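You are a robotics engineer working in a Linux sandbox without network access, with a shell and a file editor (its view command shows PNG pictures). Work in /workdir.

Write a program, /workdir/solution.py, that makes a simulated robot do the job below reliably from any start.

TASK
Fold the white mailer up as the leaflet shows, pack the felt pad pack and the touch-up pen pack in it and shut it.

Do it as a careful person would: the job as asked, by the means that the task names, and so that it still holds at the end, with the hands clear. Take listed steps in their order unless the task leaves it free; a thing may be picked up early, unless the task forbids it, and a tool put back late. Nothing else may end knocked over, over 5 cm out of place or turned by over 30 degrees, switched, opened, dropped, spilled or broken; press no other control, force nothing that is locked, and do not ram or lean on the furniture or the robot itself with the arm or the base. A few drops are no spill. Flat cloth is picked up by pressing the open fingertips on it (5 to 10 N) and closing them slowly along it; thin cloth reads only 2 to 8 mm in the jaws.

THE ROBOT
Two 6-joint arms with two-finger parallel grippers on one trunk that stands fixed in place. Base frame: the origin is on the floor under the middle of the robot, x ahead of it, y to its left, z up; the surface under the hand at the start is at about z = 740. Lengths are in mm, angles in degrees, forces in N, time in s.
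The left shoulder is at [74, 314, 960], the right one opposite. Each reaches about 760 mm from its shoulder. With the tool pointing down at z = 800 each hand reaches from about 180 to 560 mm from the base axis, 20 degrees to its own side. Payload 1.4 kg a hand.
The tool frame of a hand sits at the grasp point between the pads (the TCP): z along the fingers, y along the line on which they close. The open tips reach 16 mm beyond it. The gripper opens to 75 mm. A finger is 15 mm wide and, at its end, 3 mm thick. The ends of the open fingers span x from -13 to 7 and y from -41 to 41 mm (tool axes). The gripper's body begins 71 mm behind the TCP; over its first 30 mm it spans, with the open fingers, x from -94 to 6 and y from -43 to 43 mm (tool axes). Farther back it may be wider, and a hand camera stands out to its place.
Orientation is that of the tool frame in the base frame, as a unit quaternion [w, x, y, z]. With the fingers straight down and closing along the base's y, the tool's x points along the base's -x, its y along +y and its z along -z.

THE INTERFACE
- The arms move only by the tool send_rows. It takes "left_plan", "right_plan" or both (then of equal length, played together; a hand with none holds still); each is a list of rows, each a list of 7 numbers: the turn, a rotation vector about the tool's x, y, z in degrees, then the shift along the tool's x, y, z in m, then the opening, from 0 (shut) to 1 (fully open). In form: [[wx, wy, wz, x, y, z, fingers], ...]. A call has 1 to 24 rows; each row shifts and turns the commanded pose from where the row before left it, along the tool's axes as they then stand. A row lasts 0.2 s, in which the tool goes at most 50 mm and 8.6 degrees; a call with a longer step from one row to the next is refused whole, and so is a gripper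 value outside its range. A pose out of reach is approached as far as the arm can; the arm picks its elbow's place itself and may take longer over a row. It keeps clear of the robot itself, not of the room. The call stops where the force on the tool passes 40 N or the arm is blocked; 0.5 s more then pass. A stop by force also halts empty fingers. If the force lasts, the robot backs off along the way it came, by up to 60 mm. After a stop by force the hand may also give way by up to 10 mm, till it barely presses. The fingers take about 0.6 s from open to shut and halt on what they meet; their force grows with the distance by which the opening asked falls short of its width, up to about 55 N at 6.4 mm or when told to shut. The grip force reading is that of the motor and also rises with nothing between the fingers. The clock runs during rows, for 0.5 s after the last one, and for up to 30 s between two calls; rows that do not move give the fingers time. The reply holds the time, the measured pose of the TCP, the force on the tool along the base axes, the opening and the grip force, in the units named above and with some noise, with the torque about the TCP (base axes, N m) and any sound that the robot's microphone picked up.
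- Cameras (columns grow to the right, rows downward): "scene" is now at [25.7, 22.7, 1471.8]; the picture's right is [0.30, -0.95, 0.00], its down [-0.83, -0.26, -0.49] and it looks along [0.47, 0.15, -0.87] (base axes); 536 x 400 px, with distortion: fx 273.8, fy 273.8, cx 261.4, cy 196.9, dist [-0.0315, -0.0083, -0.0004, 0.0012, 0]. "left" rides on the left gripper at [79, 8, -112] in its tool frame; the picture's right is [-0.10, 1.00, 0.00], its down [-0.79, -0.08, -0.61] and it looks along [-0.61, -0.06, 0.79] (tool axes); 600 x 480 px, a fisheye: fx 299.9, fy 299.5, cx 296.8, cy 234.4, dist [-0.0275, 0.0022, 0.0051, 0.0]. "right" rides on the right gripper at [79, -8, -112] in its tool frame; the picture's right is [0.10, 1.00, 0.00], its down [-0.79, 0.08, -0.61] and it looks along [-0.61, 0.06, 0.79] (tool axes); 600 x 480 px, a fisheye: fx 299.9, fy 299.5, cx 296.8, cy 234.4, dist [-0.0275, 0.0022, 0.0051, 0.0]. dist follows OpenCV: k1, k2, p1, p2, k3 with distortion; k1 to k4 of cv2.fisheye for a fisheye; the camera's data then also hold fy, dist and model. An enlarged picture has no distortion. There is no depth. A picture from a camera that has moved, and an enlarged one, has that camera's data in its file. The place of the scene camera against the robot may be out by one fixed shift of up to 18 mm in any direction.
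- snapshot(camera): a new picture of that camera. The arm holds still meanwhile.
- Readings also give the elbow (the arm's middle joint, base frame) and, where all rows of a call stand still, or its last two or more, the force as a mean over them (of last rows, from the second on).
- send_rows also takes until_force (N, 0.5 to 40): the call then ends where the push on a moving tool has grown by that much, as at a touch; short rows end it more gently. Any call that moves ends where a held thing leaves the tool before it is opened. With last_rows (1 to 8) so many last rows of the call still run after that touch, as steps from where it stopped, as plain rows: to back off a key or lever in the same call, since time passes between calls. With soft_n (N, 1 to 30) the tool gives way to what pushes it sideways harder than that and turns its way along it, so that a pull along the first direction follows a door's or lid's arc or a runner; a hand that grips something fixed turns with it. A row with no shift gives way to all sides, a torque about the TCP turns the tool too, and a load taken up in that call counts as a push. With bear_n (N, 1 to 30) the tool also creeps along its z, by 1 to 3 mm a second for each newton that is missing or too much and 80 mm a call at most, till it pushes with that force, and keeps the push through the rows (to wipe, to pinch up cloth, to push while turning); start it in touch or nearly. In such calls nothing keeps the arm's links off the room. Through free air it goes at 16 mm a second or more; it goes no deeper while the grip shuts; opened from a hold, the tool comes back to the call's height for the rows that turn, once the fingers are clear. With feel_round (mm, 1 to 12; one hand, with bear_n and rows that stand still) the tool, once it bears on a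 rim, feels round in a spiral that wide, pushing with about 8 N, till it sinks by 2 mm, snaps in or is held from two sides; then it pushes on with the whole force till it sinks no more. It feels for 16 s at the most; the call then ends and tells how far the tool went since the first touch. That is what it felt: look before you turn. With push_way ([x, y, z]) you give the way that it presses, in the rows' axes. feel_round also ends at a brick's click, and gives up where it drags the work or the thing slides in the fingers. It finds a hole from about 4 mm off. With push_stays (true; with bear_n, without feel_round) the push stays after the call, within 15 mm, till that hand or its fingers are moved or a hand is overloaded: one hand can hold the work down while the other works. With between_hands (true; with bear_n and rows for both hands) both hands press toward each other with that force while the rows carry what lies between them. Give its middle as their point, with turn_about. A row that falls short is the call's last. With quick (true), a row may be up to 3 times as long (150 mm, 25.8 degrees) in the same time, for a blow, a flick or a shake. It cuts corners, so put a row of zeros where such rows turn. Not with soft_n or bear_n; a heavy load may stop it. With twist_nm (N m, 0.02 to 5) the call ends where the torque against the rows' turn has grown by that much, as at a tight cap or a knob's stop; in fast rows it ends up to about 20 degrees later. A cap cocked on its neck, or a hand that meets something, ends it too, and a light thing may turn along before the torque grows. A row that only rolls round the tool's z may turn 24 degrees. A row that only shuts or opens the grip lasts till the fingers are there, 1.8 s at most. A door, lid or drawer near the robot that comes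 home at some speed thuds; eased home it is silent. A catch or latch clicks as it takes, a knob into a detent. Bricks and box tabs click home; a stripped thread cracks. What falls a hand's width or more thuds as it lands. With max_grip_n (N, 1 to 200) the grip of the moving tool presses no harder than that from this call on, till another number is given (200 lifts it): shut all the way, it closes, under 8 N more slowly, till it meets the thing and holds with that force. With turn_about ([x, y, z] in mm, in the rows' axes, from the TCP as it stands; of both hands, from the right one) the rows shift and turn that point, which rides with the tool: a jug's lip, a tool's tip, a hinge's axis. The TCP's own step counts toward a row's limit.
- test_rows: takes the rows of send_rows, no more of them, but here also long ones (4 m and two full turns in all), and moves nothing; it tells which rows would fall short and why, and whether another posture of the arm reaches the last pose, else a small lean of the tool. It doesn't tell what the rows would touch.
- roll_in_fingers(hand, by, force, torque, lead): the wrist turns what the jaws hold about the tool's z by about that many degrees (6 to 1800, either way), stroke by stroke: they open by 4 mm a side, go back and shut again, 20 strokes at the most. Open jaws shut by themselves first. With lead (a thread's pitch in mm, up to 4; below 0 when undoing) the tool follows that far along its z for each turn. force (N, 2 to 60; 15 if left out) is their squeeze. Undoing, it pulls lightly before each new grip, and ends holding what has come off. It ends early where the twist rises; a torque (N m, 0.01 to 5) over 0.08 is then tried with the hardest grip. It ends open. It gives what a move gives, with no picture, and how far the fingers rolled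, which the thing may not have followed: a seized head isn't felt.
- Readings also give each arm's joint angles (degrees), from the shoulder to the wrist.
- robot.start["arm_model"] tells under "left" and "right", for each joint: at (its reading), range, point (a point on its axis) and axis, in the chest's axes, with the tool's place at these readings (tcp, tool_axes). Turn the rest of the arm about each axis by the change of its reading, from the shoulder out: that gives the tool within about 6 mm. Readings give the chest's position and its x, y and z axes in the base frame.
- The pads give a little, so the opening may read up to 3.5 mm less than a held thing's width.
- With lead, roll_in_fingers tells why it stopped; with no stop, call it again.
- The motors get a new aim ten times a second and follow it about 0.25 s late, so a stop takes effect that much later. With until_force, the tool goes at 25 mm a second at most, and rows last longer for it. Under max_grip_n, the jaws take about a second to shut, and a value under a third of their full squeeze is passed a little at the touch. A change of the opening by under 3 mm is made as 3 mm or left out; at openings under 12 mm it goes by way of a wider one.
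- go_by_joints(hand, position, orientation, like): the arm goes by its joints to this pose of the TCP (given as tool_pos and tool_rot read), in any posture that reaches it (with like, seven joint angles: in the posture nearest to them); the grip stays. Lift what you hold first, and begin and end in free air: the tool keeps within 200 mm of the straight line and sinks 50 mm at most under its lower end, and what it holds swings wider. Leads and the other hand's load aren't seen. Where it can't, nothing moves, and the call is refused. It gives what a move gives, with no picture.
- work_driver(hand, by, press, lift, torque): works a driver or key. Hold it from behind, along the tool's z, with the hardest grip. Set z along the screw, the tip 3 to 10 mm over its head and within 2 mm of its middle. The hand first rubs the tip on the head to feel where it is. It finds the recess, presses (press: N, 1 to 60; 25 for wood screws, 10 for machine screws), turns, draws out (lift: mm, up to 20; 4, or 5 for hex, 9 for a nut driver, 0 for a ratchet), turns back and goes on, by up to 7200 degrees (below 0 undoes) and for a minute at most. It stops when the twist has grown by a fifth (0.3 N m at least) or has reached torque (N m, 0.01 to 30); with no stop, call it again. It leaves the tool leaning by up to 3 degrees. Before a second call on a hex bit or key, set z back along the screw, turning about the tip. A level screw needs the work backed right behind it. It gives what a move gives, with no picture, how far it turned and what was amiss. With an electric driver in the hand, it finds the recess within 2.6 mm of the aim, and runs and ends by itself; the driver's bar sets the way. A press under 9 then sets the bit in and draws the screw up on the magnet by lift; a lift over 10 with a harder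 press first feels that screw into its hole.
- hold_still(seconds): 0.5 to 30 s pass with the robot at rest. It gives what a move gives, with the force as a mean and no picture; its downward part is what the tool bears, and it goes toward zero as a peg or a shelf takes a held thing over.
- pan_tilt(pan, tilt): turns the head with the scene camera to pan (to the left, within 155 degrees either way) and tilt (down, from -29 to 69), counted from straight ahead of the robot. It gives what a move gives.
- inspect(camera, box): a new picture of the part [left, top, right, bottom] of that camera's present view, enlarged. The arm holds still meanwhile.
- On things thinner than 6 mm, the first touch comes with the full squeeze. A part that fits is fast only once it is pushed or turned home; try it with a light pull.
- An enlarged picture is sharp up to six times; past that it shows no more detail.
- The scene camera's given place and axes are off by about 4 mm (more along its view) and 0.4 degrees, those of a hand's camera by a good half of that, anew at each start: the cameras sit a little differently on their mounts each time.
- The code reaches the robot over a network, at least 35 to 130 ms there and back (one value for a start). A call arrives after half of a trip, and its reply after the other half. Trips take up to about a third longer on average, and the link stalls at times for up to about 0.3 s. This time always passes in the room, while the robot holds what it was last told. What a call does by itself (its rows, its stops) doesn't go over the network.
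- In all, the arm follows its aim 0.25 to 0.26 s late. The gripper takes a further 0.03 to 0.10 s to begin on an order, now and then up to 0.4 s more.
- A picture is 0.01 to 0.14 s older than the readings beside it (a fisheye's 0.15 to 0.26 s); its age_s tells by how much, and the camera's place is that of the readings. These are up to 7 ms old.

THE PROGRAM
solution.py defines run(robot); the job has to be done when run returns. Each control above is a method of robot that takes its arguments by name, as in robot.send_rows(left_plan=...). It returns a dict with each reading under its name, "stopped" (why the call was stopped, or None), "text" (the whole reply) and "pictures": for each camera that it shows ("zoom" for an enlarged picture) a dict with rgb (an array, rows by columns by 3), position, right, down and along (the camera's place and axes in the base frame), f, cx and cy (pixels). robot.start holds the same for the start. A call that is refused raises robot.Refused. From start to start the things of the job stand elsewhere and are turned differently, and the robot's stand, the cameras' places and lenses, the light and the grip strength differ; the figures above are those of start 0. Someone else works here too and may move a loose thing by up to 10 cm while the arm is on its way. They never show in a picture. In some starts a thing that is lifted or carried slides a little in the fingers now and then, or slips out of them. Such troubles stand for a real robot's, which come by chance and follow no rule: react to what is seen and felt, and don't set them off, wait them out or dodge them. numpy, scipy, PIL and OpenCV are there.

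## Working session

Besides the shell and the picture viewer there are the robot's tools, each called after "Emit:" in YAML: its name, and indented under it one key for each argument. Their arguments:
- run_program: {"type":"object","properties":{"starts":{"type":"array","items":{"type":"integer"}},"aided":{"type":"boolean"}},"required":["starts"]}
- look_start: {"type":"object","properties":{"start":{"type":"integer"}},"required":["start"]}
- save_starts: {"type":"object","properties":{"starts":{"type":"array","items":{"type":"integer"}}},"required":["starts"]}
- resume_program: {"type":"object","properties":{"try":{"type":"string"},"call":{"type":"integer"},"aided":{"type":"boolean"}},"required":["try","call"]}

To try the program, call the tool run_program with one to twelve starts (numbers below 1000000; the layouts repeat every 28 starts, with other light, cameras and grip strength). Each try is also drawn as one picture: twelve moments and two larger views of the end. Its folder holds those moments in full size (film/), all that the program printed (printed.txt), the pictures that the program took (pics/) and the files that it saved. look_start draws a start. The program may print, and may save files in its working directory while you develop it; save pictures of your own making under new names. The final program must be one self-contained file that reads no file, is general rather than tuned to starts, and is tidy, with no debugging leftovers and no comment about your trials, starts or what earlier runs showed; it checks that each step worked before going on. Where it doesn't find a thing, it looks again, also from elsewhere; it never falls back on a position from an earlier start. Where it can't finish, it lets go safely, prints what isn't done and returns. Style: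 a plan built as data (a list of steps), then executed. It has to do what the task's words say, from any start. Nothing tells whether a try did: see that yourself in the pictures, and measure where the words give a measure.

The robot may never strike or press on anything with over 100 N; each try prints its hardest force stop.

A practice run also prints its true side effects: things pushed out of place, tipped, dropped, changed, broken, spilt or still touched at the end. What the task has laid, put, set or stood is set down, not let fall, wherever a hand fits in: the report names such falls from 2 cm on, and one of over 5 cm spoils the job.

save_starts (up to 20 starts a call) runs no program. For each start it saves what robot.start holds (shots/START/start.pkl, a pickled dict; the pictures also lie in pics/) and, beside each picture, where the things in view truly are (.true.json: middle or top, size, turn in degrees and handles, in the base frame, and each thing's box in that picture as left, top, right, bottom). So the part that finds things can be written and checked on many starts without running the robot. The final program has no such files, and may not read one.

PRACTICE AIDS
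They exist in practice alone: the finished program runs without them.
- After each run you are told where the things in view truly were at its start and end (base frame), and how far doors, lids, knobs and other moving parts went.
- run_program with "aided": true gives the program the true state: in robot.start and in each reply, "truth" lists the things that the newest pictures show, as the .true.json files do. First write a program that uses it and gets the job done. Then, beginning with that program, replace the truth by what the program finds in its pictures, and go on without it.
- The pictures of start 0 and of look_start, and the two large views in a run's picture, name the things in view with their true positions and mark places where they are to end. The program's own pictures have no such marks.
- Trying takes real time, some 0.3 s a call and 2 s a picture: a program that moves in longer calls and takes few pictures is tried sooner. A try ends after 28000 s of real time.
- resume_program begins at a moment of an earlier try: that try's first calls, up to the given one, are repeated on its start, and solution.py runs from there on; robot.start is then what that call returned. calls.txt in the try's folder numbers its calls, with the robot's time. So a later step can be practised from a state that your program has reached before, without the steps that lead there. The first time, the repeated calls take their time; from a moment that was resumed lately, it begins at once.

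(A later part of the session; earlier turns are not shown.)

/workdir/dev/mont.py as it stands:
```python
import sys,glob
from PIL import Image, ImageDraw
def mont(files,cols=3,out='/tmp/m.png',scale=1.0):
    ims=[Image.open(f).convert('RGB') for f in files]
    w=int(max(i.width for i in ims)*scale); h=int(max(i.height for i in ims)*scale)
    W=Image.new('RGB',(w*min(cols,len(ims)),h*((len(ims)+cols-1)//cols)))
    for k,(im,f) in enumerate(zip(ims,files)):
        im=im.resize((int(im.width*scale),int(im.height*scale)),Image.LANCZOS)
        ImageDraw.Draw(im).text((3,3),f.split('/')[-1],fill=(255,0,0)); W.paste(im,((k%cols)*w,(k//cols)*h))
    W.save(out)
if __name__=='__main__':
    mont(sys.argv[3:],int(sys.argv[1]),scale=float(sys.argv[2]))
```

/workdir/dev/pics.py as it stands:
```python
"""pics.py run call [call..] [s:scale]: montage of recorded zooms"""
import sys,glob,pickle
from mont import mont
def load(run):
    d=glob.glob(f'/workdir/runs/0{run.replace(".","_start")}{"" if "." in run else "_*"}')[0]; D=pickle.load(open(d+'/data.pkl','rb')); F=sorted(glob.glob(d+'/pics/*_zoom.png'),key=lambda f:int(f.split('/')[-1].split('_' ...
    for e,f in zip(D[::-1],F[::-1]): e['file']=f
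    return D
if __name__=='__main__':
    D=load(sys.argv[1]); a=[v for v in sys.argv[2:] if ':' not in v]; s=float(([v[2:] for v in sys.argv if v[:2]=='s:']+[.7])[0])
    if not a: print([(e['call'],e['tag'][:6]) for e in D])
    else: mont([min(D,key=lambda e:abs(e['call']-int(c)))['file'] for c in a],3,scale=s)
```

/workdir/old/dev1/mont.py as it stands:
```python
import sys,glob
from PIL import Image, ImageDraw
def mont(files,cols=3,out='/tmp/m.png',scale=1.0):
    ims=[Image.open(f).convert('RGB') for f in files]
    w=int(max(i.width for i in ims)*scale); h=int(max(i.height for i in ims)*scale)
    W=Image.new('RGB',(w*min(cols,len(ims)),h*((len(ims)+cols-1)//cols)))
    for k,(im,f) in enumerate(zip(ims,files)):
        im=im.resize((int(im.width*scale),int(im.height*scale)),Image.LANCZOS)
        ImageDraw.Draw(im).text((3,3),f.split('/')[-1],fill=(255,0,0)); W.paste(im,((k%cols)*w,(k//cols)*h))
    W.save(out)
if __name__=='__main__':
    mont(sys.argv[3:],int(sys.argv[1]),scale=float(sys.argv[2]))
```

Emit:
run_program:
  starts: [4,5,6,7]
  aided: true

```text
start 4: the program ran to its end; ended at 957 s after 503 calls; force stops 0; side effects: ck box right inner is still touched; picture: runs/088_start4/film.png
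truly, at the start (base frame, mm): white mailer middle [335.0, 17.0, 741.0], turned 24.0 degrees; felt pad pack middle [380.0, -391.0, 748.0], turned 9.0 degrees; white mailer inside top [334.0, 21.0, 743.0], turned 24.0 degrees; touch-up pen pack middle [485.0, 346.0, 748.0], turned 169.0 degrees; white mailer right lid wing middle [365.0, 205.0, 741.0], turned to 0.0 degrees (shut 90.0, open 0.0); white mailer right back ear middle [406.0, 135.0, 741.0], turned to 0.0 degrees (shut 90.0, open 0.0); white mailer lid middle [271.0, 163.0, 741.0], turned to -0.0 degrees (shut 90.0, open 0.0); white mailer back wall middle [303.0, 91.0, 741.0], turned to -0.0 degrees (shut 90.0, open 0.0); white mailer tuck flap middle [241.0, 232.0, 741.0], turned to -0.0 degrees (shut 90.0, open 0.0); white mailer right outer wall middle [447.0, 66.0, 741.0], turned to -0.0 degrees (shut 90.0, open 0.0); white mailer right wall top middle [477.0, 79.0, 741.0], turned to -0.0 degrees (shut 90.0, open 0.0); white mailer left front ear middle [264.0, -100.0, 741.0], turned to -0.0 degrees (shut 90.0, open 0.0); white mailer right inner wall middle [506.0, 92.0, 741.0], turned to -0.0 degrees (shut 90.0, open 0.0); white mailer front wall middle [367.0, -56.0, 741.0], turned to 0.0 degrees (shut 90.0, open 0.0); white mailer left lid wing middle [177.0, 122.0, 741.0], turned to 0.0 degrees (shut 90.0, open 0.0); white mailer left outer wall middle [223.0, -32.0, 741.0], turned to -0.0 degrees (shut 90.0, open 0.0)
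truly, at the end (base frame, mm): white mailer middle [448.0, 35.0, 742.0], turned -88.0 degrees; felt pad pack middle [380.0, -391.0, 748.0], turned 9.0 degrees; white mailer inside top [452.0, 36.0, 743.0], turned -88.0 degrees; touch-up pen pack middle [418.0, 443.0, 748.0], turned 170.0 degrees; white mailer right inner wall middle [455.0, -151.0, 741.0], turned to 0.3 degrees (shut 90.0, open 0.0); white mailer right wall top middle [454.0, -119.0, 741.0], turned to -0.3 degrees (shut 90.0, open 0.0); white mailer right outer wall middle [452.0, -87.0, 742.0], turned to -0.0 degrees (shut 90.0, open 0.0); white mailer right front ear middle [395.0, -79.0, 769.0], turned to -8.2 degrees (shut 90.0, open 0.0); white mailer right back ear middle [525.0, -74.0, 758.0], turned to 0.1 degrees (shut 90.0, open 0.0); white mailer right lid wing middle [589.0, -62.0, 807.0], turned to 0.2 degrees (shut 90.0, open 0.0); white mailer left inner wall middle [440.0, 222.0, 742.0], turned to -0.0 degrees (shut 90.0, open 0.0); white mailer left front ear middle [386.0, 145.0, 769.0], turned to -8.2 degrees (shut 90.0, open 0.0); white mailer left wall top middle [442.0, 190.0, 742.0], turned to -0.3 degrees (shut 90.0, open 0.0); white mailer front wall middle [394.0, 33.0, 770.0], turned to 85.1 degrees (shut 90.0, open 0.0); white mailer back wall middle [522.0, 38.0, 759.0], turned to 37.0 degrees (shut 90.0, open 0.0); white mailer left outer wall middle [443.0, 158.0, 742.0], turned to 0.2 degrees (shut 90.0, open 0.0)
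truly, parts that move: white mailer right lid wing turns from 90 (shut) to 0 (open) degrees: 0 at the start, 0 to 0.2 on the way, 0.2 at the end; white mailer right back ear turns from 90 (shut) to 0 (open) degrees: 0 at the start, -0.4 to 0.1 on the way, 0.1 at the end; white mailer lid turns from 90 (shut) to 0 (open) degrees: -0 at the start, -0.2 to 1.5 on the way, -0 at the end; white mailer back wall turns from 90 (shut) to 0 (open) degrees: -0 at the start, -0 to 80.8 on the way, 37 at the end; white mailer tuck flap turns from 90 (shut) to 0 (open) degrees: -0 at the start, -0 to -0 on the way, -0 at the end; white mailer right outer wall turns from 90 (shut) to 0 (open) degrees: -0 at the start, -0.4 to 0.6 on the way, -0 at the end; white mailer right wall top turns from 90 (shut) to 0 (open) degrees: -0 at the start, -0.4 to -0 on the way, -0.3 at the end; white mailer left front ear turns from 90 (shut) to 0 (open) degrees: -0 at the start, -19.4 to -0 on the way, -8.2 at the end
again 8
again 8
again 8
again 8
again 8
NOT DONE 8 fold the back wall up
end call 503 looks off: 0 back=37 front=85 rfe=-8 lfe=-8

start 5: the program ran to its end; ended at 1636 s after 693 calls; force stops 0; side effects: none; picture: runs/088_start5/film.png
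truly, at the start (base frame, mm): white mailer middle [447.0, 50.0, 741.0], turned 22.0 degrees; felt pad pack middle [486.0, -395.0, 748.0], turned 175.0 degrees; white mailer inside top [445.0, 53.0, 743.0], turned 22.0 degrees; touch-up pen pack middle [675.0, 276.0, 748.0], turned 46.0 degrees; white mailer tuck flap middle [359.0, 267.0, 741.0], turned to -0.0 degrees (shut 90.0, open 0.0); white mailer lid middle [387.0, 198.0, 741.0], turned to -0.0 degrees (shut 90.0, open 0.0); white mailer left lid wing middle [292.0, 159.0, 741.0], turned to 0.0 degrees (shut 90.0, open 0.0); white mailer right lid wing middle [483.0, 236.0, 741.0], turned to 0.0 degrees (shut 90.0, open 0.0); mailer leaflet middle [674.0, -411.0, 873.0], turned -91.0 degrees
truly, at the end (base frame, mm): white mailer middle [490.0, 21.0, 741.0], turned -97.0 degrees; touch-up pen pack middle [476.0, 26.0, 751.0], turned -98.0 degrees; white mailer left wall top middle [500.0, 111.0, 800.0], turned to 82.3 degrees (shut 90.0, open 0.0); white mailer left lid wing middle [496.0, 101.0, 811.0], turned to 94.5 degrees (shut 90.0, open 0.0); white mailer right wall top middle [479.0, -68.0, 800.0], turned to 83.2 degrees (shut 90.0, open 0.0); white mailer right lid wing middle [478.0, -57.0, 811.0], turned to 99.3 degrees (shut 90.0, open 0.0); white mailer right front ear middle [451.0, -65.0, 769.0], turned to 89.5 degrees (shut 90.0, open 0.0); white mailer left outer wall middle [500.0, 114.0, 771.0], turned to 89.6 degrees (shut 90.0, open 0.0); white mailer right outer wall middle [479.0, -72.0, 771.0], turned to 89.6 degrees (shut 90.0, open 0.0); white mailer left inner wall middle [500.0, 107.0, 772.0], turned to 97.0 degrees (shut 90.0, open 0.0); white mailer right inner wall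 middle [480.0, -65.0, 772.0], turned to 96.0 degrees (shut 90.0, open 0.0); white mailer tuck flap middle [433.0, 28.0, 856.0], turned to 36.0 degrees (shut 90.0, open 0.0); white mailer lid middle [499.0, 20.0, 828.0], turned to 54.5 degrees (shut 90.0, open 0.0); white mailer front wall middle [439.0, 27.0, 770.0], turned to 90.7 degrees (shut 90.0, open 0.0); white mailer back wall middle [540.0, 15.0, 771.0], turned to 90.8 degrees (shut 90.0, open 0.0); mailer leaflet middle [674.0, -411.0, 873.0], turned -91.0 degrees
truly, parts that move: white mailer tuck flap turns from 90 (shut) to 0 (open) degrees: -0 at the start, -0 to 156.9 on the way, 36 at the end; white mailer lid turns from 90 (shut) to 0 (open) degrees: -0 at the start, -4 to 88.5 on the way, 54.5 at the end; white mailer left lid wing turns from 90 (shut) to 0 (open) degrees: 0 at the start, -1.8 to 161.3 on the way, 94.5 at the end; white mailer right lid wing turns from 90 (shut) to 0 (open) degrees: 0 at the start, -0.6 to 169 on the way, 99.3 at the end; white mailer back wall turns from 90 (shut) to 0 (open) degrees: -0 at the start, -0 to 142.2 on the way, 90.8 at the end; white mailer left back ear turns from 90 (shut) to 0 (open) degrees: 0 at the start, -12.7 to 172 on the way, 89.5 at the end; white mailer right back ear turns from 90 (shut) to 0 (open) degrees: 0 at the start, -12.7 to 172 on the way, 89.6 at the end; white mailer left front ear turns from 90 (shut) to 0 (open) degrees: -0 at the start, -25.7 to 166.9 on the way, 89.5 at the end
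again 6
again 8
again 8
pack the felt pad pack: the fingers missed the felt pad pack
again 21
again 26
again 26
again 26
again 26
again 26
NOT DONE 26 shut the lid
end call 693 looks off: 5 back=91 lid=54 front=91 rfe=90 lbe=90 lw=94 ro=90 rbe=90 rw=99 tuck=36 rt=83 lo=90 lt=82 ri=96 li=97 lfe=90

start 6: the program ran to its end; ended at 1026 s after 439 calls; force stops 0; side effects: none; picture: runs/088_start6/film.png
truly, at the start (base frame, mm): white mailer middle [450.0, -18.0, 741.0], turned -83.0 degrees; felt pad pack middle [523.0, -311.0, 748.0], turned -80.0 degrees; white mailer inside top [454.0, -18.0, 743.0], turned -83.0 degrees; touch-up pen pack middle [541.0, 303.0, 748.0], turned -81.0 degrees; white mailer right front ear middle [385.0, -139.0, 741.0], turned to -0.0 degrees (shut 90.0, open 0.0); white mailer front wall middle [370.0, -28.0, 741.0], turned to 0.0 degrees (shut 90.0, open 0.0); white mailer right outer wall middle [464.0, -140.0, 741.0], turned to -0.0 degrees (shut 90.0, open 0.0); white mailer right wall top middle [468.0, -172.0, 741.0], turned to -0.0 degrees (shut 90.0, open 0.0); white mailer right inner wall middle [472.0, -203.0, 741.0], turned to -0.0 degrees (shut 90.0, open 0.0); white mailer left front ear middle [359.0, 84.0, 741.0], turned to -0.0 degrees (shut 90.0, open 0.0); white mailer right back ear middle [542.0, -121.0, 741.0], turned to 0.0 degrees (shut 90.0, open 0.0); white mailer back wall middle [530.0, -9.0, 741.0], turned to -0.0 degrees (shut 90.0, open 0.0); white mailer left outer wall middle [436.0, 103.0, 741.0], turned to -0.0 degrees (shut 90.0, open 0.0); white mailer left wall top middle [432.0, 135.0, 741.0], turned to -0.0 degrees (shut 90.0, open 0.0); white mailer left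 back ear middle [516.0, 102.0, 741.0], turned to 0.0 degrees (shut 90.0, open 0.0); white mailer right lid wing middle [621.0, -102.0, 741.0], turned to 0.0 degrees (shut 90.0, open 0.0)
truly, at the end (base frame, mm): white mailer middle [432.0, 50.0, 741.0], turned -89.0 degrees; touch-up pen pack middle [419.0, 49.0, 751.0], turned -91.0 degrees; white mailer left wall top middle [430.0, 140.0, 800.0], turned to 81.4 degrees (shut 90.0, open 0.0); white mailer right wall top middle [434.0, -40.0, 800.0], turned to 81.4 degrees (shut 90.0, open 0.0); white mailer left front ear middle [401.0, 139.0, 769.0], turned to 89.4 degrees (shut 90.0, open 0.0); white mailer right front ear middle [405.0, -41.0, 769.0], turned to 89.5 degrees (shut 90.0, open 0.0); white mailer left outer wall middle [430.0, 143.0, 771.0], turned to 89.6 degrees (shut 90.0, open 0.0); white mailer right outer wall middle [434.0, -44.0, 771.0], turned to 89.6 degrees (shut 90.0, open 0.0); white mailer left inner wall middle [430.0, 136.0, 772.0], turned to 97.8 degrees (shut 90.0, open 0.0); white mailer left lid wing middle [431.0, 131.0, 776.0], turned to 92.4 degrees (shut 90.0, open 0.0); white mailer right inner wall middle [434.0, -37.0, 772.0], turned to 97.8 degrees (shut 90.0, open 0.0); white mailer right lid wing middle [435.0, -30.0, 776.0], turned to 96.1 degrees (shut 90.0, open 0.0); white mailer lid middle [432.0, 50.0, 797.0], turned to 91.4 degrees (shut 90.0, open 0.0); white mailer front wall middle [380.0, 49.0, 770.0], turned to 89.3 degrees (shut 90.0, open 0.0); white mailer tuck flap middle [383.0, 49.0, 769.0], turned to 88.2 degrees (shut 90.0, open 0.0); white mailer back wall middle [483.0, 51.0, 771.0], turned to 91.2 degrees (shut 90.0, open 0.0)
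truly, parts that move: white mailer right front ear turns from 90 (shut) to 0 (open) degrees: -0 at the start, -25 to 172 on the way, 89.5 at the end; white mailer front wall turns from 90 (shut) to 0 (open) degrees: 0 at the start, 0 to 145.3 on the way, 89.3 at the end; white mailer right outer wall turns from 90 (shut) to 0 (open) degrees: -0 at the start, -0 to 90.6 on the way, 89.6 at the end; white mailer right wall top turns from 90 (shut) to 0 (open) degrees: -0 at the start, -0.3 to 98.4 on the way, 81.4 at the end; white mailer right inner wall turns from 90 (shut) to 0 (open) degrees: -0 at the start, -0 to 110.8 on the way, 97.8 at the end; white mailer left front ear turns from 90 (shut) to 0 (open) degrees: -0 at the start, -25 to 172 on the way, 89.4 at the end; white mailer right back ear turns from 90 (shut) to 0 (open) degrees: 0 at the start, -25 to 172 on the way, 89.4 at the end; white mailer back wall turns from 90 (shut) to 0 (open) degrees: -0 at the start, -0 to 146.7 on the way, 91.2 at the end
end call 439 looks off: 1 back=91 front=89 lid=91 rfe=90 lbe=89 ro=90 lw=92 rbe=89 rw=96 tuck=91 rt=81 lo=90 ri=98 li=98 lfe=89 lt=81

start 7: the program ran to its end; ended at 929 s after 470 calls; force stops 0; side effects: ck box is still touched; ck box flap is still touched; picture: runs/088_start7/film.png
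truly, at the start (base frame, mm): white mailer middle [498.0, 96.0, 741.0], turned 123.0 degrees; felt pad pack middle [422.0, -271.0, 748.0], turned -177.0 degrees; white mailer inside top [494.0, 94.0, 743.0], turned 123.0 degrees; touch-up pen pack middle [623.0, 360.0, 748.0], turned -136.0 degrees; white mailer tuck flap middle [300.0, -31.0, 741.0], turned to -0.0 degrees (shut 90.0, open 0.0); white mailer left lid wing middle [419.0, -77.0, 741.0], turned to 0.0 degrees (shut 90.0, open 0.0); white mailer lid middle [363.0, 10.0, 741.0], turned to -0.0 degrees (shut 90.0, open 0.0); white mailer back wall middle [430.0, 52.0, 741.0], turned to -0.0 degrees (shut 90.0, open 0.0); white mailer left back ear middle [492.0, -41.0, 741.0], turned to 0.0 degrees (shut 90.0, open 0.0); white mailer right lid wing middle [307.0, 97.0, 741.0], turned to 0.0 degrees (shut 90.0, open 0.0); white mailer right back ear middle [370.0, 148.0, 741.0], turned to 0.0 degrees (shut 90.0, open 0.0); white mailer left outer wall middle [564.0, -7.0, 741.0], turned to -0.0 degrees (shut 90.0, open 0.0); white mailer left wall top middle [581.0, -34.0, 741.0], turned to -0.0 degrees (shut 90.0, open 0.0); white mailer left inner wall middle [598.0, -61.0, 741.0], turned to -0.0 degrees (shut 90.0, open 0.0); white mailer right outer wall middle [431.0, 199.0, 741.0], turned to -0.0 degrees (shut 90.0, open 0.0); white mailer right wall top middle [414.0, 226.0, 741.0], turned to -0.0 degrees (shut 90.0, open 0.0)
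truly, at the end (base frame, mm): white mailer middle [441.0, 81.0, 741.0], turned -90.0 degrees; felt pad pack middle [412.0, -321.0, 748.0], turned -179.0 degrees; white mailer inside top [445.0, 81.0, 743.0], turned -90.0 degrees; touch-up pen pack middle [410.0, 486.0, 748.0], turned -135.0 degrees; white mailer left front ear middle [410.0, 169.0, 771.0], turned to 96.4 degrees (shut 90.0, open 0.0); white mailer front wall middle [387.0, 82.0, 770.0], turned to 84.0 degrees (shut 90.0, open 0.0); white mailer left back ear middle [486.0, 169.0, 776.0], turned to 95.1 degrees (shut 90.0, open 0.0); white mailer back wall middle [507.0, 81.0, 767.0], turned to 62.3 degrees (shut 90.0, open 0.0); white mailer left outer wall middle [442.0, 204.0, 742.0], turned to 0.8 degrees (shut 90.0, open 0.0); white mailer right inner wall middle [440.0, -105.0, 742.0], turned to 0.2 degrees (shut 90.0, open 0.0); white mailer right wall top middle [441.0, -74.0, 742.0], turned to -0.3 degrees (shut 90.0, open 0.0); white mailer right lid wing middle [501.0, -22.0, 840.0], turned to -0.1 degrees (shut 90.0, open 0.0); white mailer lid middle [502.0, 81.0, 839.0], turned to 48.8 degrees (shut 90.0, open 0.0); white mailer left wall top middle [442.0, 236.0, 742.0], turned to -0.0 degrees (shut 90.0, open 0.0); white mailer right outer wall middle [441.0, -41.0, 742.0], turned to 0.4 degrees (shut 90.0, open 0.0); white mailer right front ear middle [409.0, -6.0, 771.0], turned to 96.7 degrees (shut 90.0, open 0.0)
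truly, parts that move: white mailer tuck flap turns from 90 (shut) to 0 (open) degrees: -0 at the start, -0 to 5.5 on the way, 5.5 at the end; white mailer left lid wing turns from 90 (shut) to 0 (open) degrees: 0 at the start, -0.5 to 0.4 on the way, 0.4 at the end; white mailer lid turns from 90 (shut) to 0 (open) degrees: -0 at the start, -0 to 49.8 on the way, 48.8 at the end; white mailer back wall turns from 90 (shut) to 0 (open) degrees: -0 at the start, -0 to 146.5 on the way, 62.3 at the end; white mailer left back ear turns from 90 (shut) to 0 (open) degrees: 0 at the start, -24.4 to 170.5 on the way, 95.1 at the end; white mailer right lid wing turns from 90 (shut) to 0 (open) degrees: 0 at the start, -0.1 to 0.2 on the way, -0.1 at the end; white mailer right back ear turns from 90 (shut) to 0 (open) degrees: 0 at the start, -24.4 to 172 on the way, 96.3 at the end; white mailer left outer wall turns from 90 (shut) to 0 (open) degrees: -0 at the start, -0 to 0.8 on the way, 0.8 at the end
square the back wall: stopped in row 14 (left hand): the arm was blocked; the commanded pose is now the measured one
again 17
again 17
again 17
again 17
again 17
NOT DONE 17 lift the right flap
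end call 470 looks off: 17 back=62 front=84 lid=49 rfe=97 rbe=96 lbe=95 tuck=6 lfe=96
```

```bash
cd /workdir/runs; sed -n '/== fold the front wall up/,$p' 088_start4/log.txt | cut -c1-130 | head -26; echo; sed -n '/== fold the back wall up/,/== bend/p' 088_start5/log.txt | cut -c1-130; echo;  sed -n '/== fold the back wall up/,/== bend/p' 088_start7/log.txt | cut -c1-130;  sed -n '/== square the back/,/== lift the right flap try 1/p' 088_start7/log.txt | cut -c1-150
```

```text
== fold the front wall up try 0 (7) call 415
  419 front: front=141 lfe=-14 rfe=-14 @447,34,741 | r[  6 -59  29]w40
  420 front: front=143 lfe=-19 rfe=-19 | r[  7 -59  29]w40
  425 look [435.7  22.4] 2.2 q0.96 front=85 back=40 lfe=-8 rfe=-7
== fold the back wall up try 0 (8) call 425
  427 held: front=86 lfe=-8 rfe=-8 | r[  -3 -166   -1]w70
  431 look [435.7  22.6] 2.2 q0.97 front=86 back=39 lfe=-7 lbe=-3 rfe=-7 rbe=4
  433 under: @447,34,742 | l[160  99  24]w0
  436 back: front=85 | l[ 5 69 20]w0
  438 back:  | l[-1 73 11]w0
  443 look [436.   22.8] 2.2 q0.97 front=85 back=40 lfe=-7 lbe=-2 rfe=-7 rbe=5
== fold the back wall up try 1 (8) call 443
  445 under:  | l[159  99  26]w0
  448 back: @447,35,742 | l[ 7 70 20]w0
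  450 back:  | l[-1 74 11]w0
  455 look [436.4  23.4] 2.1 q0.96 front=85 back=39 lfe=-8 rfe=-7 rbe=3
== fold the back wall up try 2 (8) call 455
  457 under:  | l[160  99  23]w0
  460 back:  | l[ 6 70 19]w0
  462 back:  | l[-1 73 11]w0
  467 look [436.3  23.5] 2.1 q0.97 front=85 back=40 lfe=-8 rfe=-7
== fold the back wall up try 3 (8) call 467
  469 under:  | l[159  99  25]w0
  472 back:  | l[ 5 72 21]w0
  474 back:  | l[ 0 75 12]w0
  479 look [436.4  23.7] 2.1 q0.97 front=85 back=39 lfe=-8 rfe=-7

== fold the back wall up try 0 (8) call 279
  281 held: front=87 lfe=-12 rfe=-12 | r[  -2 -164    1]w70
  285 look [436.8  17.9] -0.0 q0.92 front=87 back=39 lfe=-10 rfe=-12 rbe=4
  287 under: @442,5,742 | l[166 101  23]w0
  290 back:  | l[10 73 19]w0
  292 back:  | l[ 4 77 11]w0
  297 look [436.9  18. ] -0.0 q0.92 front=87 back=39 lfe=-11 lbe=2 rfe=-12 rbe=4
== fold the back wall up try 1 (8) call 297
  299 under:  | l[165 101  23]w0
  302 back:  | l[11 73 19]w0
  304 back:  | l[ 5 76 10]w0
  309 look [436.8  18.2] -0.0 q0.92 front=87 back=38 lfe=-11 rfe=-12
== fold the back wall up try 2 (8) call 309
  311 under:  | l[165 100  22]w0
  314 back: back=137 lbe=-2 rbe=-3 @438,6,742 y1 | l[19 67 33]w0
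  316 back: back=142 lbe=-13 rbe=-13 | l[16 68 28]w0
  321 look [432.5  19.5] 1.4 q0.91 front=86 back=84 lfe=-11 rfe=-12
== fold the left front ear in try 0 (11) call 321
  326 held: back=84 @437,6,741 | r[ -8 -24  -1]w0
  327 look [432.6  19.6] 1.3 q0.91 front=87 back=84 lfe=-11 rfe=-12
  329 at:  | l[-74 120  14]w0
  331 ear: front=77 lfe=167 | l[-44  56  13]w0
  333 off: lfe=94 | l[-21 115  13]w0
  337 look [432.9  19.7] 1.4 q0.91 front=76 back=84 lfe=94 rfe=-13
== fold the left back ear in try 0 (12) call 337
  339 at:  | l[ 75 125  13]w0
  341 ear: back=67 lbe=172 | l[49 54 16]w0
  343 off: lbe=97 @438,6,741 | l[ 28 116  13]w0
  347 look [432.5  19.7] 1.3 q0.93 front=77 back=67 lbe=97 rfe=-14 rw=-2
== fold the right front ear in try 0 (13) call 347
  352 held:  | l[-5 27 -3]w0
  353 look [433.  19.] 1.4 q0.90 front=76 back=67 rfe=-13 lw=2
  355 at:  | r[ -78 -115   18]w0
  357 ear: front=75 rfe=170 | r[-48 -53  17]w0
  359 off: rfe=96 | r[ -27 -112   17]w0
  363 look [432.9  18.9] 1.3 q0.91 front=75 back=67 rfe=97
== fold the right back ear in try 0 (14) call 363
  365 at: rbe=-7 | r[  83 -128   15]w0
  367 ear: back=57 rbe=172 | r[ 52 -51  18]w0
  369 off: back=64 rbe=97 | r[  34 -112   17]w0
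  373 look [433.3  18.9] 1.4 q0.90 front=75 back=64 rbe=97
== square the front wall try 0 (15) call 373
  376 front: front=93 | r[-31 -55  57]w41
  377 front:  | r[-31 -55  57]w41
  382 look [432.9  18.8] 1.4 q0.90 front=87 back=63
== square the back wall try 0 (16) call 382
  384 held: front=87 | r[  -2 -163    1]w70
  388 look [433.   19.3] 1.2 q0.93 front=87 back=64 lw=2
  390 under: @438,6,742 | l[139  99  70]w0
  392 back: back=93 lid=9 | l[ 48  70 102]w0
  393 back:  | l[ 48  70 102]w0
  398 look [433.   19.3] 1.2 q0.92 front=87 back=85 rw=-2
== lift the right flap try 0 (17) call 398
  403 held: back=84 @438,6,741 | l[-5 29 -5]w0
  404 look [432.9  19.2] 1.2 q0.90 front=88 back=85 rw=-2
  408 touch tips [ -29.9 -133.7    5.7] [ -29.7 -208.3   -2.2] F[-2. -9.  3.]:  | r[ -24 -171    4]w75
  414 edge tips [ -28.9 -133.2   18.8] [ -29.1 -207.8   10.7] F[ 0. -7. -0.]: ri=4 ro=3 rt=4 | r[ -24 -171   17]w75
  415 lift tips [-33.8 -88.2  62.3] [ -33.9 -162.4   52.6] F[-2. -2. -0.]: ri=16 rt=7 | r[ -28 -126   60]w75
  417 look [433.2  19.2] 1.2 q0.91 front=88 back=85 rt=21 ri=5
== roll the right flap over try 0 (18) call 417
  418 under: ri=20 rt=11 | r[  -1 -181    9]w0
  420 up: ri=25 ro=85 rt=15 @439,6,741 | r[ -1 -85  82]w0
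  421 open: ri=34 ro=91 rt=21 | r[ -1 -85  74]w46
  423 over: ri=43 rt=51 | r[ -2 -78  55]w52
  425 down: rbe=94 rfe=94 ri=60 ro=90 rt=91 | r[ -1 -79  27]w27
  426 pinch: rbe=90 rfe=91 ri=84 rt=81 | r[ -1 -83  26]w18
  427 rock: rbe=89 rfe=89 ri=103 ro=89 rt=70 | r[  1 -88  28]w14
  428 pull: rbe=90 rfe=90 ri=111 ro=90 | r[  0 -88  29]w9
  429 push: ri=103 rt=77 | r[ -3 -89  24]w9
    430 {'heard': 'click'} None
  430 push: back=88 front=88 ri=97 rt=84 | r[ -7 -91  21]w9
  436 look [432.8  19.5] 0.9 q0.88 front=90 back=89 rw=-3 ro=90 rt=81 ri=98
== lift the left flap try 0 (19) call 436
  441 held: ri=96 rt=83 @439,5,741 | r[-10 -24  -2]w0
  442 look [433.6  18.4] 1.0 q0.96 front=89 back=89 rw=-3 li=2
  446 touch tips [-22.8 209.6  -2.9] [-23.1 135.    5.5] F[-2.  6.  8.]:  | l[-18 173   4]w75
  452 edge tips [-22.1 207.7   7.7] [-22.  133.2  16.9] F[ 1.  6. -0.]: li=2 lo=3 lt=2 | l[-17 171  15]w75
  453 lift tips [-27.4 170.   50.9] [-27.7  95.4  58.8] F[-0.  3.  1.]: li=16 lo=4 lt=50 | l[-22 133  57]w75
  455 look [434.1  18.3] 1.3 q0.96 front=89 back=89 rw=-3 lt=26 li=2
== roll the left flap over try 0 (20) call 455
  456 under: li=4 lo=2 lt=25 | l[  2 184   8]w0
  458 up: li=8 lo=83 lt=34 | l[ 1 87 80]w0
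  459 open: li=10 lo=90 lt=42 | l[ 2 89 71]w46
  461 over: li=13 lt=82 | l[ 0 81 52]w52
  463 down: back=89 lbe=92 lfe=92 li=54 lt=98 | l[ 2 80 24]w27
  464 pinch: lbe=90 lfe=90 li=72 lt=90 | l[ 2 82 24]w20
  465 rock: front=89 lbe=89 lfe=89 li=98 lo=89 lt=74 | l[ 4 87 27]w15
  466 pull: lbe=90 lfe=90 li=111 lo=90 lt=70 | l[ 3 88 27]w9
    467 {'heard': 'click'} None
  467 push: li=98 lt=82 | l[ 1 90 23]w9
  473 look [436.  18.] 2.0 q0.92 lw=-2 rw=-3 lo=90 lt=81 li=98
== pack the felt pad pack try 0 (21) call 473
  felt pad pack [ 484.3 -382. ] 174
  481 seen [-4.6  0.9  0. ]: lfe=89 | r[  15 -396   77]w75
  483 gripped:  | r[  10 -396    8]w0
  486 trouble the fingers missed the felt pad pack:  | r[  11 -395   76]w75
  487 look [434.8  18.4] 1.1 q0.85 rw=-2
== pack the felt pad pack try 1 (21) call 487
  felt pad pack [ 415.3 -351.1] 174
  492 seen [-5.8  0.7  0. ]:  | r[ -47 -365   78]w75
  494 gripped:  | r[ -52 -364    9]w44
  497 in: li=97 | r[ 15 -41  39]w44
  499 set:  | r[ 18 -41  18]w44
  502 shove: @440,5,741 | r[ 21 -21  19]w39
  505 look [434.6  18.4] 1.1 q0.86 lw=-2 rw=-3
  506 fel [  4. -54.]..[49. 19.]:  | r[ -28 -212  121]w39
== pack the pen pack try 0 (22) call 506
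  pen pack [412.1 423.4] 46
  511 seen [0. 0. 0.]:  | l[-29 389  75]w75
  513 gripped:  | l[-28 390   5]w28
  517 in:  | l[-14  23  36]w28
  519 set:  | l[-11  22  14]w28
  524 look [434.   18.9] 1.6 q0.82 rw=-2
  525 fel [  5. -55.]..[49. 17.] pen [-25. -51.]..[ 4. 62.]: back=90 lbe=89 @438,5,741 y2 | l[-25 216 117]w36
== fold the tuck in try 0 (23) call 525
  528 hold: @441,6,742 | l[55 64 81]w2
  529 look [436.2  18.7] 1.3 q0.87 lw=-3
  542 tuck: lid=2 tuck=157 @442,6,743 t2 | r[ 41 -15 122]w0
  544 look [439.2  20.1] 1.9 q0.87 lw=2 tuck=85
== fold the right wing in try 0 (24) call 544
  554 wing: lw=-2 rw=169 tuck=68 @445,6,743 y4 t1 | r[ 47 -42  98]w0
  555 back: rw=100 @444,7,743 y3 | r[ 20 -91  99]w0
  557 look [440.9  19.4] 2.5 q0.86 lw=2 rw=99 tuck=71
== fold the left wing in try 0 (25) call 557
  560 look [438.7  19.1] 1.8 q0.88 tuck=71
  562 hold: front=90 lbe=90 rfe=89 @446,5,741 y2 t0 | r[-50 -45  53]w2
  563 look [442.1  19.1] 1.7 q0.91 tuck=71
  573 wing: back=88 lbe=89 lw=161 lid=-4 @450,3,741 y0 | l[51 48 96]w0
  574 back: lw=95 y1 | l[21 97 96]w0
  576 look [445.3  17.4] 0.6 q0.90 lw=95 lid=-3 tuck=71
== shut the lid try 0 (26) call 576
  579 wedge: back=89 lid=4 tuck=116 | l[ 38  18 146]w42
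  580 lid 19: back=90 lid=21 | l[  5  17 131]w39
  583 look [445.1  16.2] 0.6 q0.80 lid=21 tuck=95
  584 lid 41: lfe=90 lid=38 @454,3,741 | l[-11  16 112]w34
  585 look [448.7  14.6] 0.0 q0.88 lid=35 tuck=92
    586 {} stopped in row 3 (left hand): the held thing left the tool; the commanded pose is now the measured one
  587 lid 60: lid=59 tuck=109 @458,1,741 y0 | l[-25  16  90]w32
  588 look [453.1  13.1] 0.1 q0.93 lid=67 tuck=112 OFF [-0.4 -1.  -0. ] lid=59 lid=59
  589 open u=74: lid=64 tuck=82 @455,3,741 y1 | l[-44  18  81]w60
  590 look [449.5  14.5] 0.5 q0.92 lid=69 tuck=70
  592 down: front=91 lid=86 rfe=90 tuck=57 | l[-46  17  61]w60
  593 press: lid=87 tuck=41 | l[-50  23  51]w60
  594 ease: lid=79 tuck=64 | l[-45  16  71]w60
  601 look [442.1  19.9] 3.3 q0.80 lid=56 tuck=63
== shut the lid try 1 (26) call 601
  604 wedge: back=91 lbe=90 lid=62 tuck=86 @456,7,741 y2 | l[-28  19  93]w34
  605 lid 73: lid=76 rw=99 tuck=81 @457,7,741 y1 | l[-31  19  72]w34
  606 look [451.6  18.7] 1.1 q0.88 lid=80 tuck=98
  607 open u=79: lid=81 tuck=76 @454,7,741 y2 | l[-55  19  64]w60
  608 look [449.   19.5] 1.5 q0.87 lid=85 tuck=67
  610 down: lid=86 tuck=55 @453,7,741 | l[-54  18  61]w60
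  611 press: lid=87 tuck=36 | l[-59  26  50]w60
  612 ease: lid=80 tuck=61 @454,7,741 | l[-53  17  71]w60
  619 look [443.   23.4] 3.7 q0.81 lid=58 tuck=70
== shut the lid try 2 (26) call 619
  622 wedge: lid=64 tuck=80 @459,10,741 | l[-29  19  90]w34
  623 lid 73: lid=76 tuck=79 | l[-31  19  72]w34
  624 look [454.2  22.4] 1.4 q0.88 lid=70 tuck=94
  625 open u=79: lid=73 @457,11,741 | l[-56  19  76]w60
  626 look [452.3  23.2] 1.9 q0.87 lid=78 tuck=80
  628 down: lid=86 tuck=54 | l[-58  18  62]w60
  629 press: lid=87 tuck=30 | l[-63  26  49]w60
  630 ease: lid=80 tuck=57 @458,10,741 | l[-55  16  72]w60
  637 look [448.6  26.5] 3.3 q0.80 lid=58 tuck=55
== shut the lid try 3 (26) call 637
  640 wedge: lid=65 tuck=75 @467,13,741 y0 | l[-29  18  90]w33
  641 lid 73: lid=76 tuck=74 | l[-31  18  73]w33
  642 look [461.5  25. ] 0.1 q0.88 lid=64 tuck=92 OFF [-0.3 -1.5 -0.1] lid=76 lid=76
  643 open u=80: lid=68 | l[-54  19  84]w60
  644 look [461.8  25.8] -0.0 q0.88 lid=73 tuck=80
  646 down: lid=86 tuck=52 | l[-62  18  62]w60
  647 press: lid=88 tuck=19 | l[-67  26  48]w60
  648 ease: lid=79 tuck=46 | l[-60  15  73]w60
  655 look [457.4  30.2] -0.1 q0.83 lid=58 tuck=62
== shut the lid try 4 (26) call 655
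  658 wedge: lw=94 lid=65 tuck=66 @479,15,741 y-4 | l[-28  18  91]w34
  659 lid 73: lid=76 tuck=64 | l[-31  18  73]w34
  661 look [472.9  27.4] -3.8 q0.73 lid=71 tuck=93 OFF [-1.6 -0.3  0.3] tuck=64 tuck=64
  662 open u=80: lid=73 @477,15,741 y-3 | l[-57  18  75]w60
  663 look [472.   27.9] -3.5 q0.87 lid=80 tuck=70
  665 down: lid=86 tuck=47 @477,16,741 | l[-59  17  62]w60
  666 press: lid=88 tuck=13 | l[-65  25  48]w60
  667 ease: lid=80 tuck=40 | l[-59  15  72]w60
  674 look [468.1  31.7] -2.2 q0.82 lid=59 tuck=69 OFF [-0.1 -0.4 -0.2] tuck=41 tuck=41
== shut the lid try 5 (26) call 674
  677 wedge: lid=67 tuck=58 @492,17,741 y-7 | l[-29  17  89]w34
  678 lid 73: lid=77 y-6 | l[-31  17  73]w34
  680 look [472.   30.8] -4.2 q0.70 lid=63 tuck=94 OFF [-15.1   0.7   2.2] lid=77 tuck=58 lid=77 tuck=58
  681 open u=71: lid=71 @491,17,741 | l[-46  18  80]w60
  682 look [486.1  30. ] -6.6 q0.88 lid=76 tuck=68
  684 down: lid=86 tuck=39 | l[-65  16  61]w59
  685 press: back=90 lid=88 tuck=10 @492,17,741 | l[-71  22  48]w60
  686 ease: back=91 lid=81 tuck=36 | l[-64  15  72]w60
  693 look [484.6  34.1] -7.0 q0.84 lid=56 tuck=39

== fold the back wall up try 0 (8) call 287
  289 held: front=87 lfe=-12 rfe=-12 | r[  -6 -163   -1]w70
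  293 look [444.  81.] -1.4 q0.92 front=86 back=41 lfe=-12 rfe=-11 rbe=-3
  295 under: @441,84,742 | l[161  97  28]w0
  298 back: back=142 lbe=-12 lid=15 rbe=-12 @440,85,741 | l[ 2 57 44]w0
  300 back: back=146 lbe=-24 lid=8 rbe=-24 | l[ 5 61 33]w0
  305 look [443.   81.2] -0.9 q0.86 front=84 back=93 lfe=-11 lbe=-13 rfe=-11 rbe=-14 OFF [ 0.2 -0.1  0.2] back=88 back=88
== fold the left front ear in try 0 (11) call 305
  310 held: back=88 front=85 lbe=-11 lid=7 rbe=-11 | r[-10 -25  -4]w0
  311 look [442.6  81.4] -1.0 q0.84 front=85 back=93 lfe=-12 lbe=-14 rfe=-11 rbe=-14 lw=-6 OFF [-0.5  0.  -0.1] back=88
  313 at:  | l[-78 116  16]w0
  315 ear: back=87 front=74 lfe=172 | l[-47  54  15]w0
  317 off: lfe=97 | l[-25 113  14]w0
  321 look [443.   81.4] -0.9 q0.84 front=74 back=93 lfe=98 lbe=-13 rfe=-12 rbe=-14 lw=-6 OFF [-0.1 -0.1 -0. ] back=87
== fold the left back ear in try 0 (12) call 321
  323 at: lbe=-14 | l[ 85 125  14]w0
  325 ear: back=75 lbe=170 | l[46 52 18]w0
  327 off: lbe=95 | l[ 23 113  15]w0
  331 look [442.9  81.5] -1.0 q0.88 front=74 back=80 lbe=96 rfe=-12 rbe=-14 lw=-5 rw=-3 OFF [-0.2 -0.1 -0.1] back=75
== fold the right front ear in try 0 (13) call 331
  336 held:  | l[-9 23 -1]w0
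  337 look [443.3  81.6] -0.7 q0.88 front=74 back=80 rfe=-13 rbe=-13 lw=-5 rw=-5 OFF [-0.2 -0.3  0.2] back=75
  339 at:  | r[ -81 -116   16]w0
  341 ear: front=71 lfe=96 rfe=172 | r[-49 -54  15]w0
  343 off: rfe=97 | r[ -30 -114   14]w0
  347 look [443.7  81.5] -0.8 q0.89 front=70 back=80 rfe=96 rbe=-14 lw=-5 rw=-5 OFF [ 0.2 -0.2  0.2] back=75
== fold the right back ear in try 0 (14) call 347
  349 at: back=76 rbe=-15 | r[  87 -126   13]w0
  351 ear: back=73 rbe=172 | r[ 48 -53  17]w0
  353 off: rbe=96 | r[  25 -115   14]w0
  357 look [443.9  81.5] -0.8 q0.89 front=70 back=78 rbe=97 lw=-5 rw=-5 OFF [ 0.4 -0.3  0.2] back=73
== square the front wall try 0 (15) call 357
  360 front: front=92 | r[-31 -57  57]w40
  361 front:  | r[-31 -56  57]w40
  366 look [443.5  81.4] -0.8 q0.90 front=87 back=78 lw=-5 rw=-5 OFF [-0.2 -0.2  0.3] back=73
== square the back wall try 0 (16) call 366
  368 held: front=87 @441,85,741 | r[  -7 -164   -1]w70
  372 look [443.5  81.5] -0.9 q0.92 front=87 back=78 lw=-5 rw=-5 OFF [-0.4  0.2  0.2] back=73 back=73
  374 under: @441,85,742 | l[111  93  85]w0
  376 back: back=93 lid=48 @430,86,741 y3 | l[ 44  66 111]w0
  377 back: back=90 lid=22 @430,86,742 | l[ 40  67 107]w0
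    381 {} stopped in row 14 (left hand): the arm was blocked; the commanded pose is now the measured one
  382 trouble stopped in row 14 (left hand): the arm was blocked; the commanded pose is now the measured one: @430,87,742 | l[-63 
  389 look [435.8  83.3] 3.3 q0.75 front=67 back=107 lw=-16 rw=-11 OFF [ 2.5 -0.2  1. ] lw=0 rw=-0
== lift the right flap try 0 (17) call 389
    391 {'the left forearm leant on something, up to 6 N': ''} None
  391 held: back=62 front=84 lid=49 tuck=6 @441,82,741 y0 | l[ 0 26  1]w0
  392 look [444.1  77.2] -0.1 q0.78 front=60 back=102 lw=-16 rw=-28 OFF [ 0.1 -1.5  0.2] front=84 back=62 lw=0
    393 {'the left forearm leant on something, up to 6 N': ''} None
    394 {'the left forearm leant on something, up to 5 N': ''} None
    395 {'the left forearm leant on something, up to 5 N': ''} None
    396 {'the left forearm leant on something, up to 4 N': ''} None
  396 touch tips [-17.6 -88.8  48.7] [ -12.  -158.2   21.9] F[ 1. -0. -0.]:  | r[ -10 -124   38]w75
    397 {'the left forearm leant on something, up to 4 N': ''} None
    398 {'the left forearm leant on something, up to 4 N': ''} None
    399 {'the left forearm leant on something, up to 4 N': ''} None
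    400 {'the left forearm leant on something, up to 4 N': ''} None
    401 {'the left forearm leant on something, up to 4 N': ''} None
    402 {'the left forearm leant on something, up to 4 N': ''} None
  402 edge tips [-12.  -87.2  66.7] [  -6.2 -156.2   38.8] F[-0.  1. -1.]:  | r[  -4 -122   56]w75
    403 {'the left forearm leant on something, up to 4 N': ''} None
  403 lift tips [-28.4 -74.   98.1] [ -23.6 -145.2   76.5] F[-1. -1.  0.]:  | r[ -21 -110   90]w75
    404 {'the left forearm leant on something, up to 4 N': ''} None
  405 look [443.7  78.7] -0.5 q0.82 front=84 back=102 lw=-16 rw=-51 OFF [-0.3  0.4 -0.2] back=62 rw=-0
== lift the right flap try 1 (17) call 405
    406 {'the left forearm leant on something, up to 5 N': ''} None
    407 {'the left forearm leant on something, up to 4 N': ''} None
    408 {'the left forearm leant on something, up to 4 N': ''} None
    409 {'the left forearm leant on something, up to 4 N': ''} None
  409 touch tips [-20.5 -98.   57.4] [ -14.7 -163.7   22.1] F[-0.  0. -1.]:  | r[ -12 -132   42]w75
    410 {'the left forearm leant on something, up to 4 N': ''} None
    411 {'the left forearm leant on something, up to 4 N': ''} None
    414 {'the left forearm leant on something, up to 4 N': ''} None
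    415 {'the left forearm leant on something, up to 4 N': ''} None
  415 edge tips [-15.4 -95.8  77.3] [  -9.  -160.9   41.1] F[ 1. -0. -1.]:  | r[  -7 -129   62]w75
    416 {'the left forearm leant on something, up to 4 N': ''} None
  416 lift tips [-30.3 -81.  106.8] [ -25.5 -149.3   76.7] F[-0. -1.  0.]:  | r[ -23 -116   94]w75
    417 {'the left forearm leant on something, up to 4 N': ''} None
  418 look [444.   78.9] -0.5 q0.81 front=84 back=102 lw=-16 rw=-40 OFF [-0.1  0.5 -0.2] back=62 rw=-0
== lift the right flap try 2 (17) call 418
    419 {'the left forearm leant on something, up to 5 N': ''} None
    420 {'the left forearm leant on something, up to 5 N': ''} None
    421 {'the left forearm leant on something, up to 4 N': ''} None
    422 {'the left forearm leant on something, up to 4 N': ''} None
  422 touch tips [ -23.5 -107.2   64.8] [ -17.4 -168.3   21.7] F[ 0.  0. -0.]:  | r[ -15 -139   46]w75
    423 {'the left forearm leant on something, up to 4 N': ''} None
    424 {'the left forearm leant on something, up to 4 N': ''} None
    427 {'the left forearm leant on something, up to 4 N': ''} None
    428 {'the left forearm leant on something, up to 4 N': ''} None
  428 edge tips [ -18.3 -103.7   85.6] [ -11.2 -163.7   41.2] F[-1. -0. -1.]: @441,81,741 | r[  -9 -135   66]w75
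    429 {'the left forearm leant on something, up to 4 N': ''} None
  429 lift tips [-32.6 -88.7 112.7] [ -27.9 -152.9   74.2] F[-1.  0. -0.]:  | r[ -25 -122   96]w75
    430 {'the left forearm leant on something, up to 4 N': ''} None
  431 look [444.3  78.6] -0.6 q0.80 front=84 back=102 lw=-16 rw=-28 rt=4 ri=-4 OFF [-0.3  0.4 -0. ] back=62 rw=-0
== lift the right flap try 3 (17) call 431
    432 {'the left forearm leant on something, up to 5 N': ''} None
    433 {'the left forearm leant on something, up to 5 N': ''} None
    434 {'the left forearm leant on something, up to 4 N': ''} None
    435 {'the left forearm leant on something, up to 4 N': ''} None
  435 touch tips [-18.2 -89.7  49.1] [ -12.6 -159.2   21.4] F[ 1.  0. -0.]:  | r[ -10 -125   38]w75
  441 edge tips [-12.4 -87.5  67.8] [  -6.7 -156.8   39.6] F[ 1. -0. -2.]:  | r[  -4 -123   57]w75
    442 {'the left forearm leant on something, up to 4 N': ''} None
  442 lift tips [-29.5 -74.5  99.3] [ -24.8 -146.1   77.5] F[-1. -1.  0.]:  | r[ -22 -111   91]w75
    443 {'the left forearm leant on something, up to 4 N': ''} None
  444 look [444.2  78.6] -0.5 q0.82 front=84 back=102 lw=-16 rw=-40 ro=2 OFF [-0.4  0.4  0. ] back=62 rw=-0
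== lift the right flap try 4 (17) call 444
    445 {'the left forearm leant on something, up to 5 N': ''} None
    446 {'the left forearm leant on something, up to 5 N': ''} None
    447 {'the left forearm leant on something, up to 4 N': ''} None
    448 {'the left forearm leant on something, up to 4 N': ''} None
  448 touch tips [-20.5 -98.2  57.9] [ -14.6 -163.7   22.6] F[-1. -0. -1.]:  | r[ -12 -132   43]w75
    449 {'the left forearm leant on something, up to 4 N': ''} None
    454 {'the left forearm leant on something, up to 4 N': ''} None
  454 edge tips [-16.3 -96.   77.9] [  -9.6 -160.8   41.4] F[ 2.  2. -2.]:  | r[  -8 -129   62]w75
    455 {'the left forearm leant on something, up to 4 N': ''} None
  455 lift tips [-31.5 -82.4 106.8] [ -26.4 -150.4   76.6] F[-0. -1.  1.]:  | r[ -24 -117   94]w75
    456 {'the left forearm leant on something, up to 4 N': ''} None
  457 look [444.5  78.5] -0.5 q0.81 front=84 back=102 lw=-16 rw=-37 ro=3 OFF [-0.2  0.4  0. ] back=62 rw=-0
== lift the right flap try 5 (17) call 457
    458 {'the left forearm leant on something, up to 5 N': ''} None
    459 {'the left forearm leant on something, up to 5 N': ''} None
    460 {'the left forearm leant on something, up to 4 N': ''} None
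    461 {'the left forearm leant on something, up to 4 N': ''} None
  461 touch tips [ -24.8 -106.8   66.6] [ -18.2 -167.2   23.4] F[ 1.  0. -1.]:  | r[ -16 -138   47]w75
    463 {'the left forearm leant on something, up to 4 N': ''} None
    464 {'the left forearm leant on something, up to 4 N': ''} None
    467 {'the left forearm leant on something, up to 4 N': ''} None
  467 edge tips [ -19.  -104.3   86.9] [ -11.7 -163.6   42.3] F[ 1.  1. -1.]:  | r[ -10 -135   67]w75
    468 {'the left forearm leant on something, up to 4 N': ''} None
  468 lift tips [-32.8 -89.  113.1] [ -28.  -152.8   74.7] F[ 0.  0. -1.]:  | r[ -25 -122   96]w75
    469 {'the left forearm leant on something, up to 4 N': ''} None
  470 look [444.6  78.5] -0.5 q0.80 front=84 back=102 lw=-16 rw=-28 rt=4 ri=-3 OFF [-0.1  0.4  0. ] back=62 rw=-0
== square the back wall try 0 (16) call 366
  368 held: front=87 @441,85,741 | r[  -7 -164   -1]w70
  372 look [443.5  81.5] -0.9 q0.92 front=87 back=78 lw=-5 rw=-5 OFF [-0.4  0.2  0.2] back=73 back=73
  374 under: @441,85,742 | l[111  93  85]w0
  376 back: back=93 lid=48 @430,86,741 y3 | l[ 44  66 111]w0
  377 back: back=90 lid=22 @430,86,742 | l[ 40  67 107]w0
    381 {} stopped in row 14 (left hand): the arm was blocked; the commanded pose is now the measured one
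  382 trouble stopped in row 14 (left hand): the arm was blocked; the commanded pose is now the measured one: @430,87,742 | l[-63 227 127]w0
  389 look [435.8  83.3] 3.3 q0.75 front=67 back=107 lw=-16 rw=-11 OFF [ 2.5 -0.2  1. ] lw=0 rw=-0
== lift the right flap try 0 (17) call 389
    391 {'the left forearm leant on something, up to 6 N': ''} None
  391 held: back=62 front=84 lid=49 tuck=6 @441,82,741 y0 | l[ 0 26  1]w0
  392 look [444.1  77.2] -0.1 q0.78 front=60 back=102 lw=-16 rw=-28 OFF [ 0.1 -1.5  0.2] front=84 back=62 lw=0
    393 {'the left forearm leant on something, up to 6 N': ''} None
    394 {'the left forearm leant on something, up to 5 N': ''} None
    395 {'the left forearm leant on something, up to 5 N': ''} None
    396 {'the left forearm leant on something, up to 4 N': ''} None
  396 touch tips [-17.6 -88.8  48.7] [ -12.  -158.2   21.9] F[ 1. -0. -0.]:  | r[ -10 -124   38]w75
    397 {'the left forearm leant on something, up to 4 N': ''} None
    398 {'the left forearm leant on something, up to 4 N': ''} None
    399 {'the left forearm leant on something, up to 4 N': ''} None
    400 {'the left forearm leant on something, up to 4 N': ''} None
    401 {'the left forearm leant on something, up to 4 N': ''} None
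    402 {'the left forearm leant on something, up to 4 N': ''} None
  402 edge tips [-12.  -87.2  66.7] [  -6.2 -156.2   38.8] F[-0.  1. -1.]:  | r[  -4 -122   56]w75
    403 {'the left forearm leant on something, up to 4 N': ''} None
  403 lift tips [-28.4 -74.   98.1] [ -23.6 -145.2   76.5] F[-1. -1.  0.]:  | r[ -21 -110   90]w75
    404 {'the left forearm leant on something, up to 4 N': ''} None
  405 look [443.7  78.7] -0.5 q0.82 front=84 back=102 lw=-16 rw=-51 OFF [-0.3  0.4 -0.2] back=62 rw=-0
== lift the right flap try 1 (17) call 405
```

```bash
cd /workdir/dev; python pics.py 88.4 431 436 443 s:.7; cp /tmp/m.png /tmp/m1.png; python pics.py 88.7 298 376 389 s:.7;  python -c "
import cv2,numpy as np
a=cv2.imread('/tmp/m1.png');b=cv2.imread('/tmp/m.png');cv2.imwrite('/tmp/m.png',np.vstack([a,b]))"; sed -n '470,484p' ../runs/088_start4/calls.txt | cut -c1-200
```

```text
470 791.6 s send_rows
471 793.3 s send_rows
472 793.4 s inspect
473 794.5 s send_rows
474 825.1 s hold_still
475 829.5 s send_rows
476 830.5 s send_rows
477 831.9 s send_rows
478 835.2 s send_rows
479 835.3 s inspect
480 845.7 s send_rows
481 847.5 s send_rows
482 853.0 s send_rows
483 854.7 s send_rows
484 854.8 s inspect
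```

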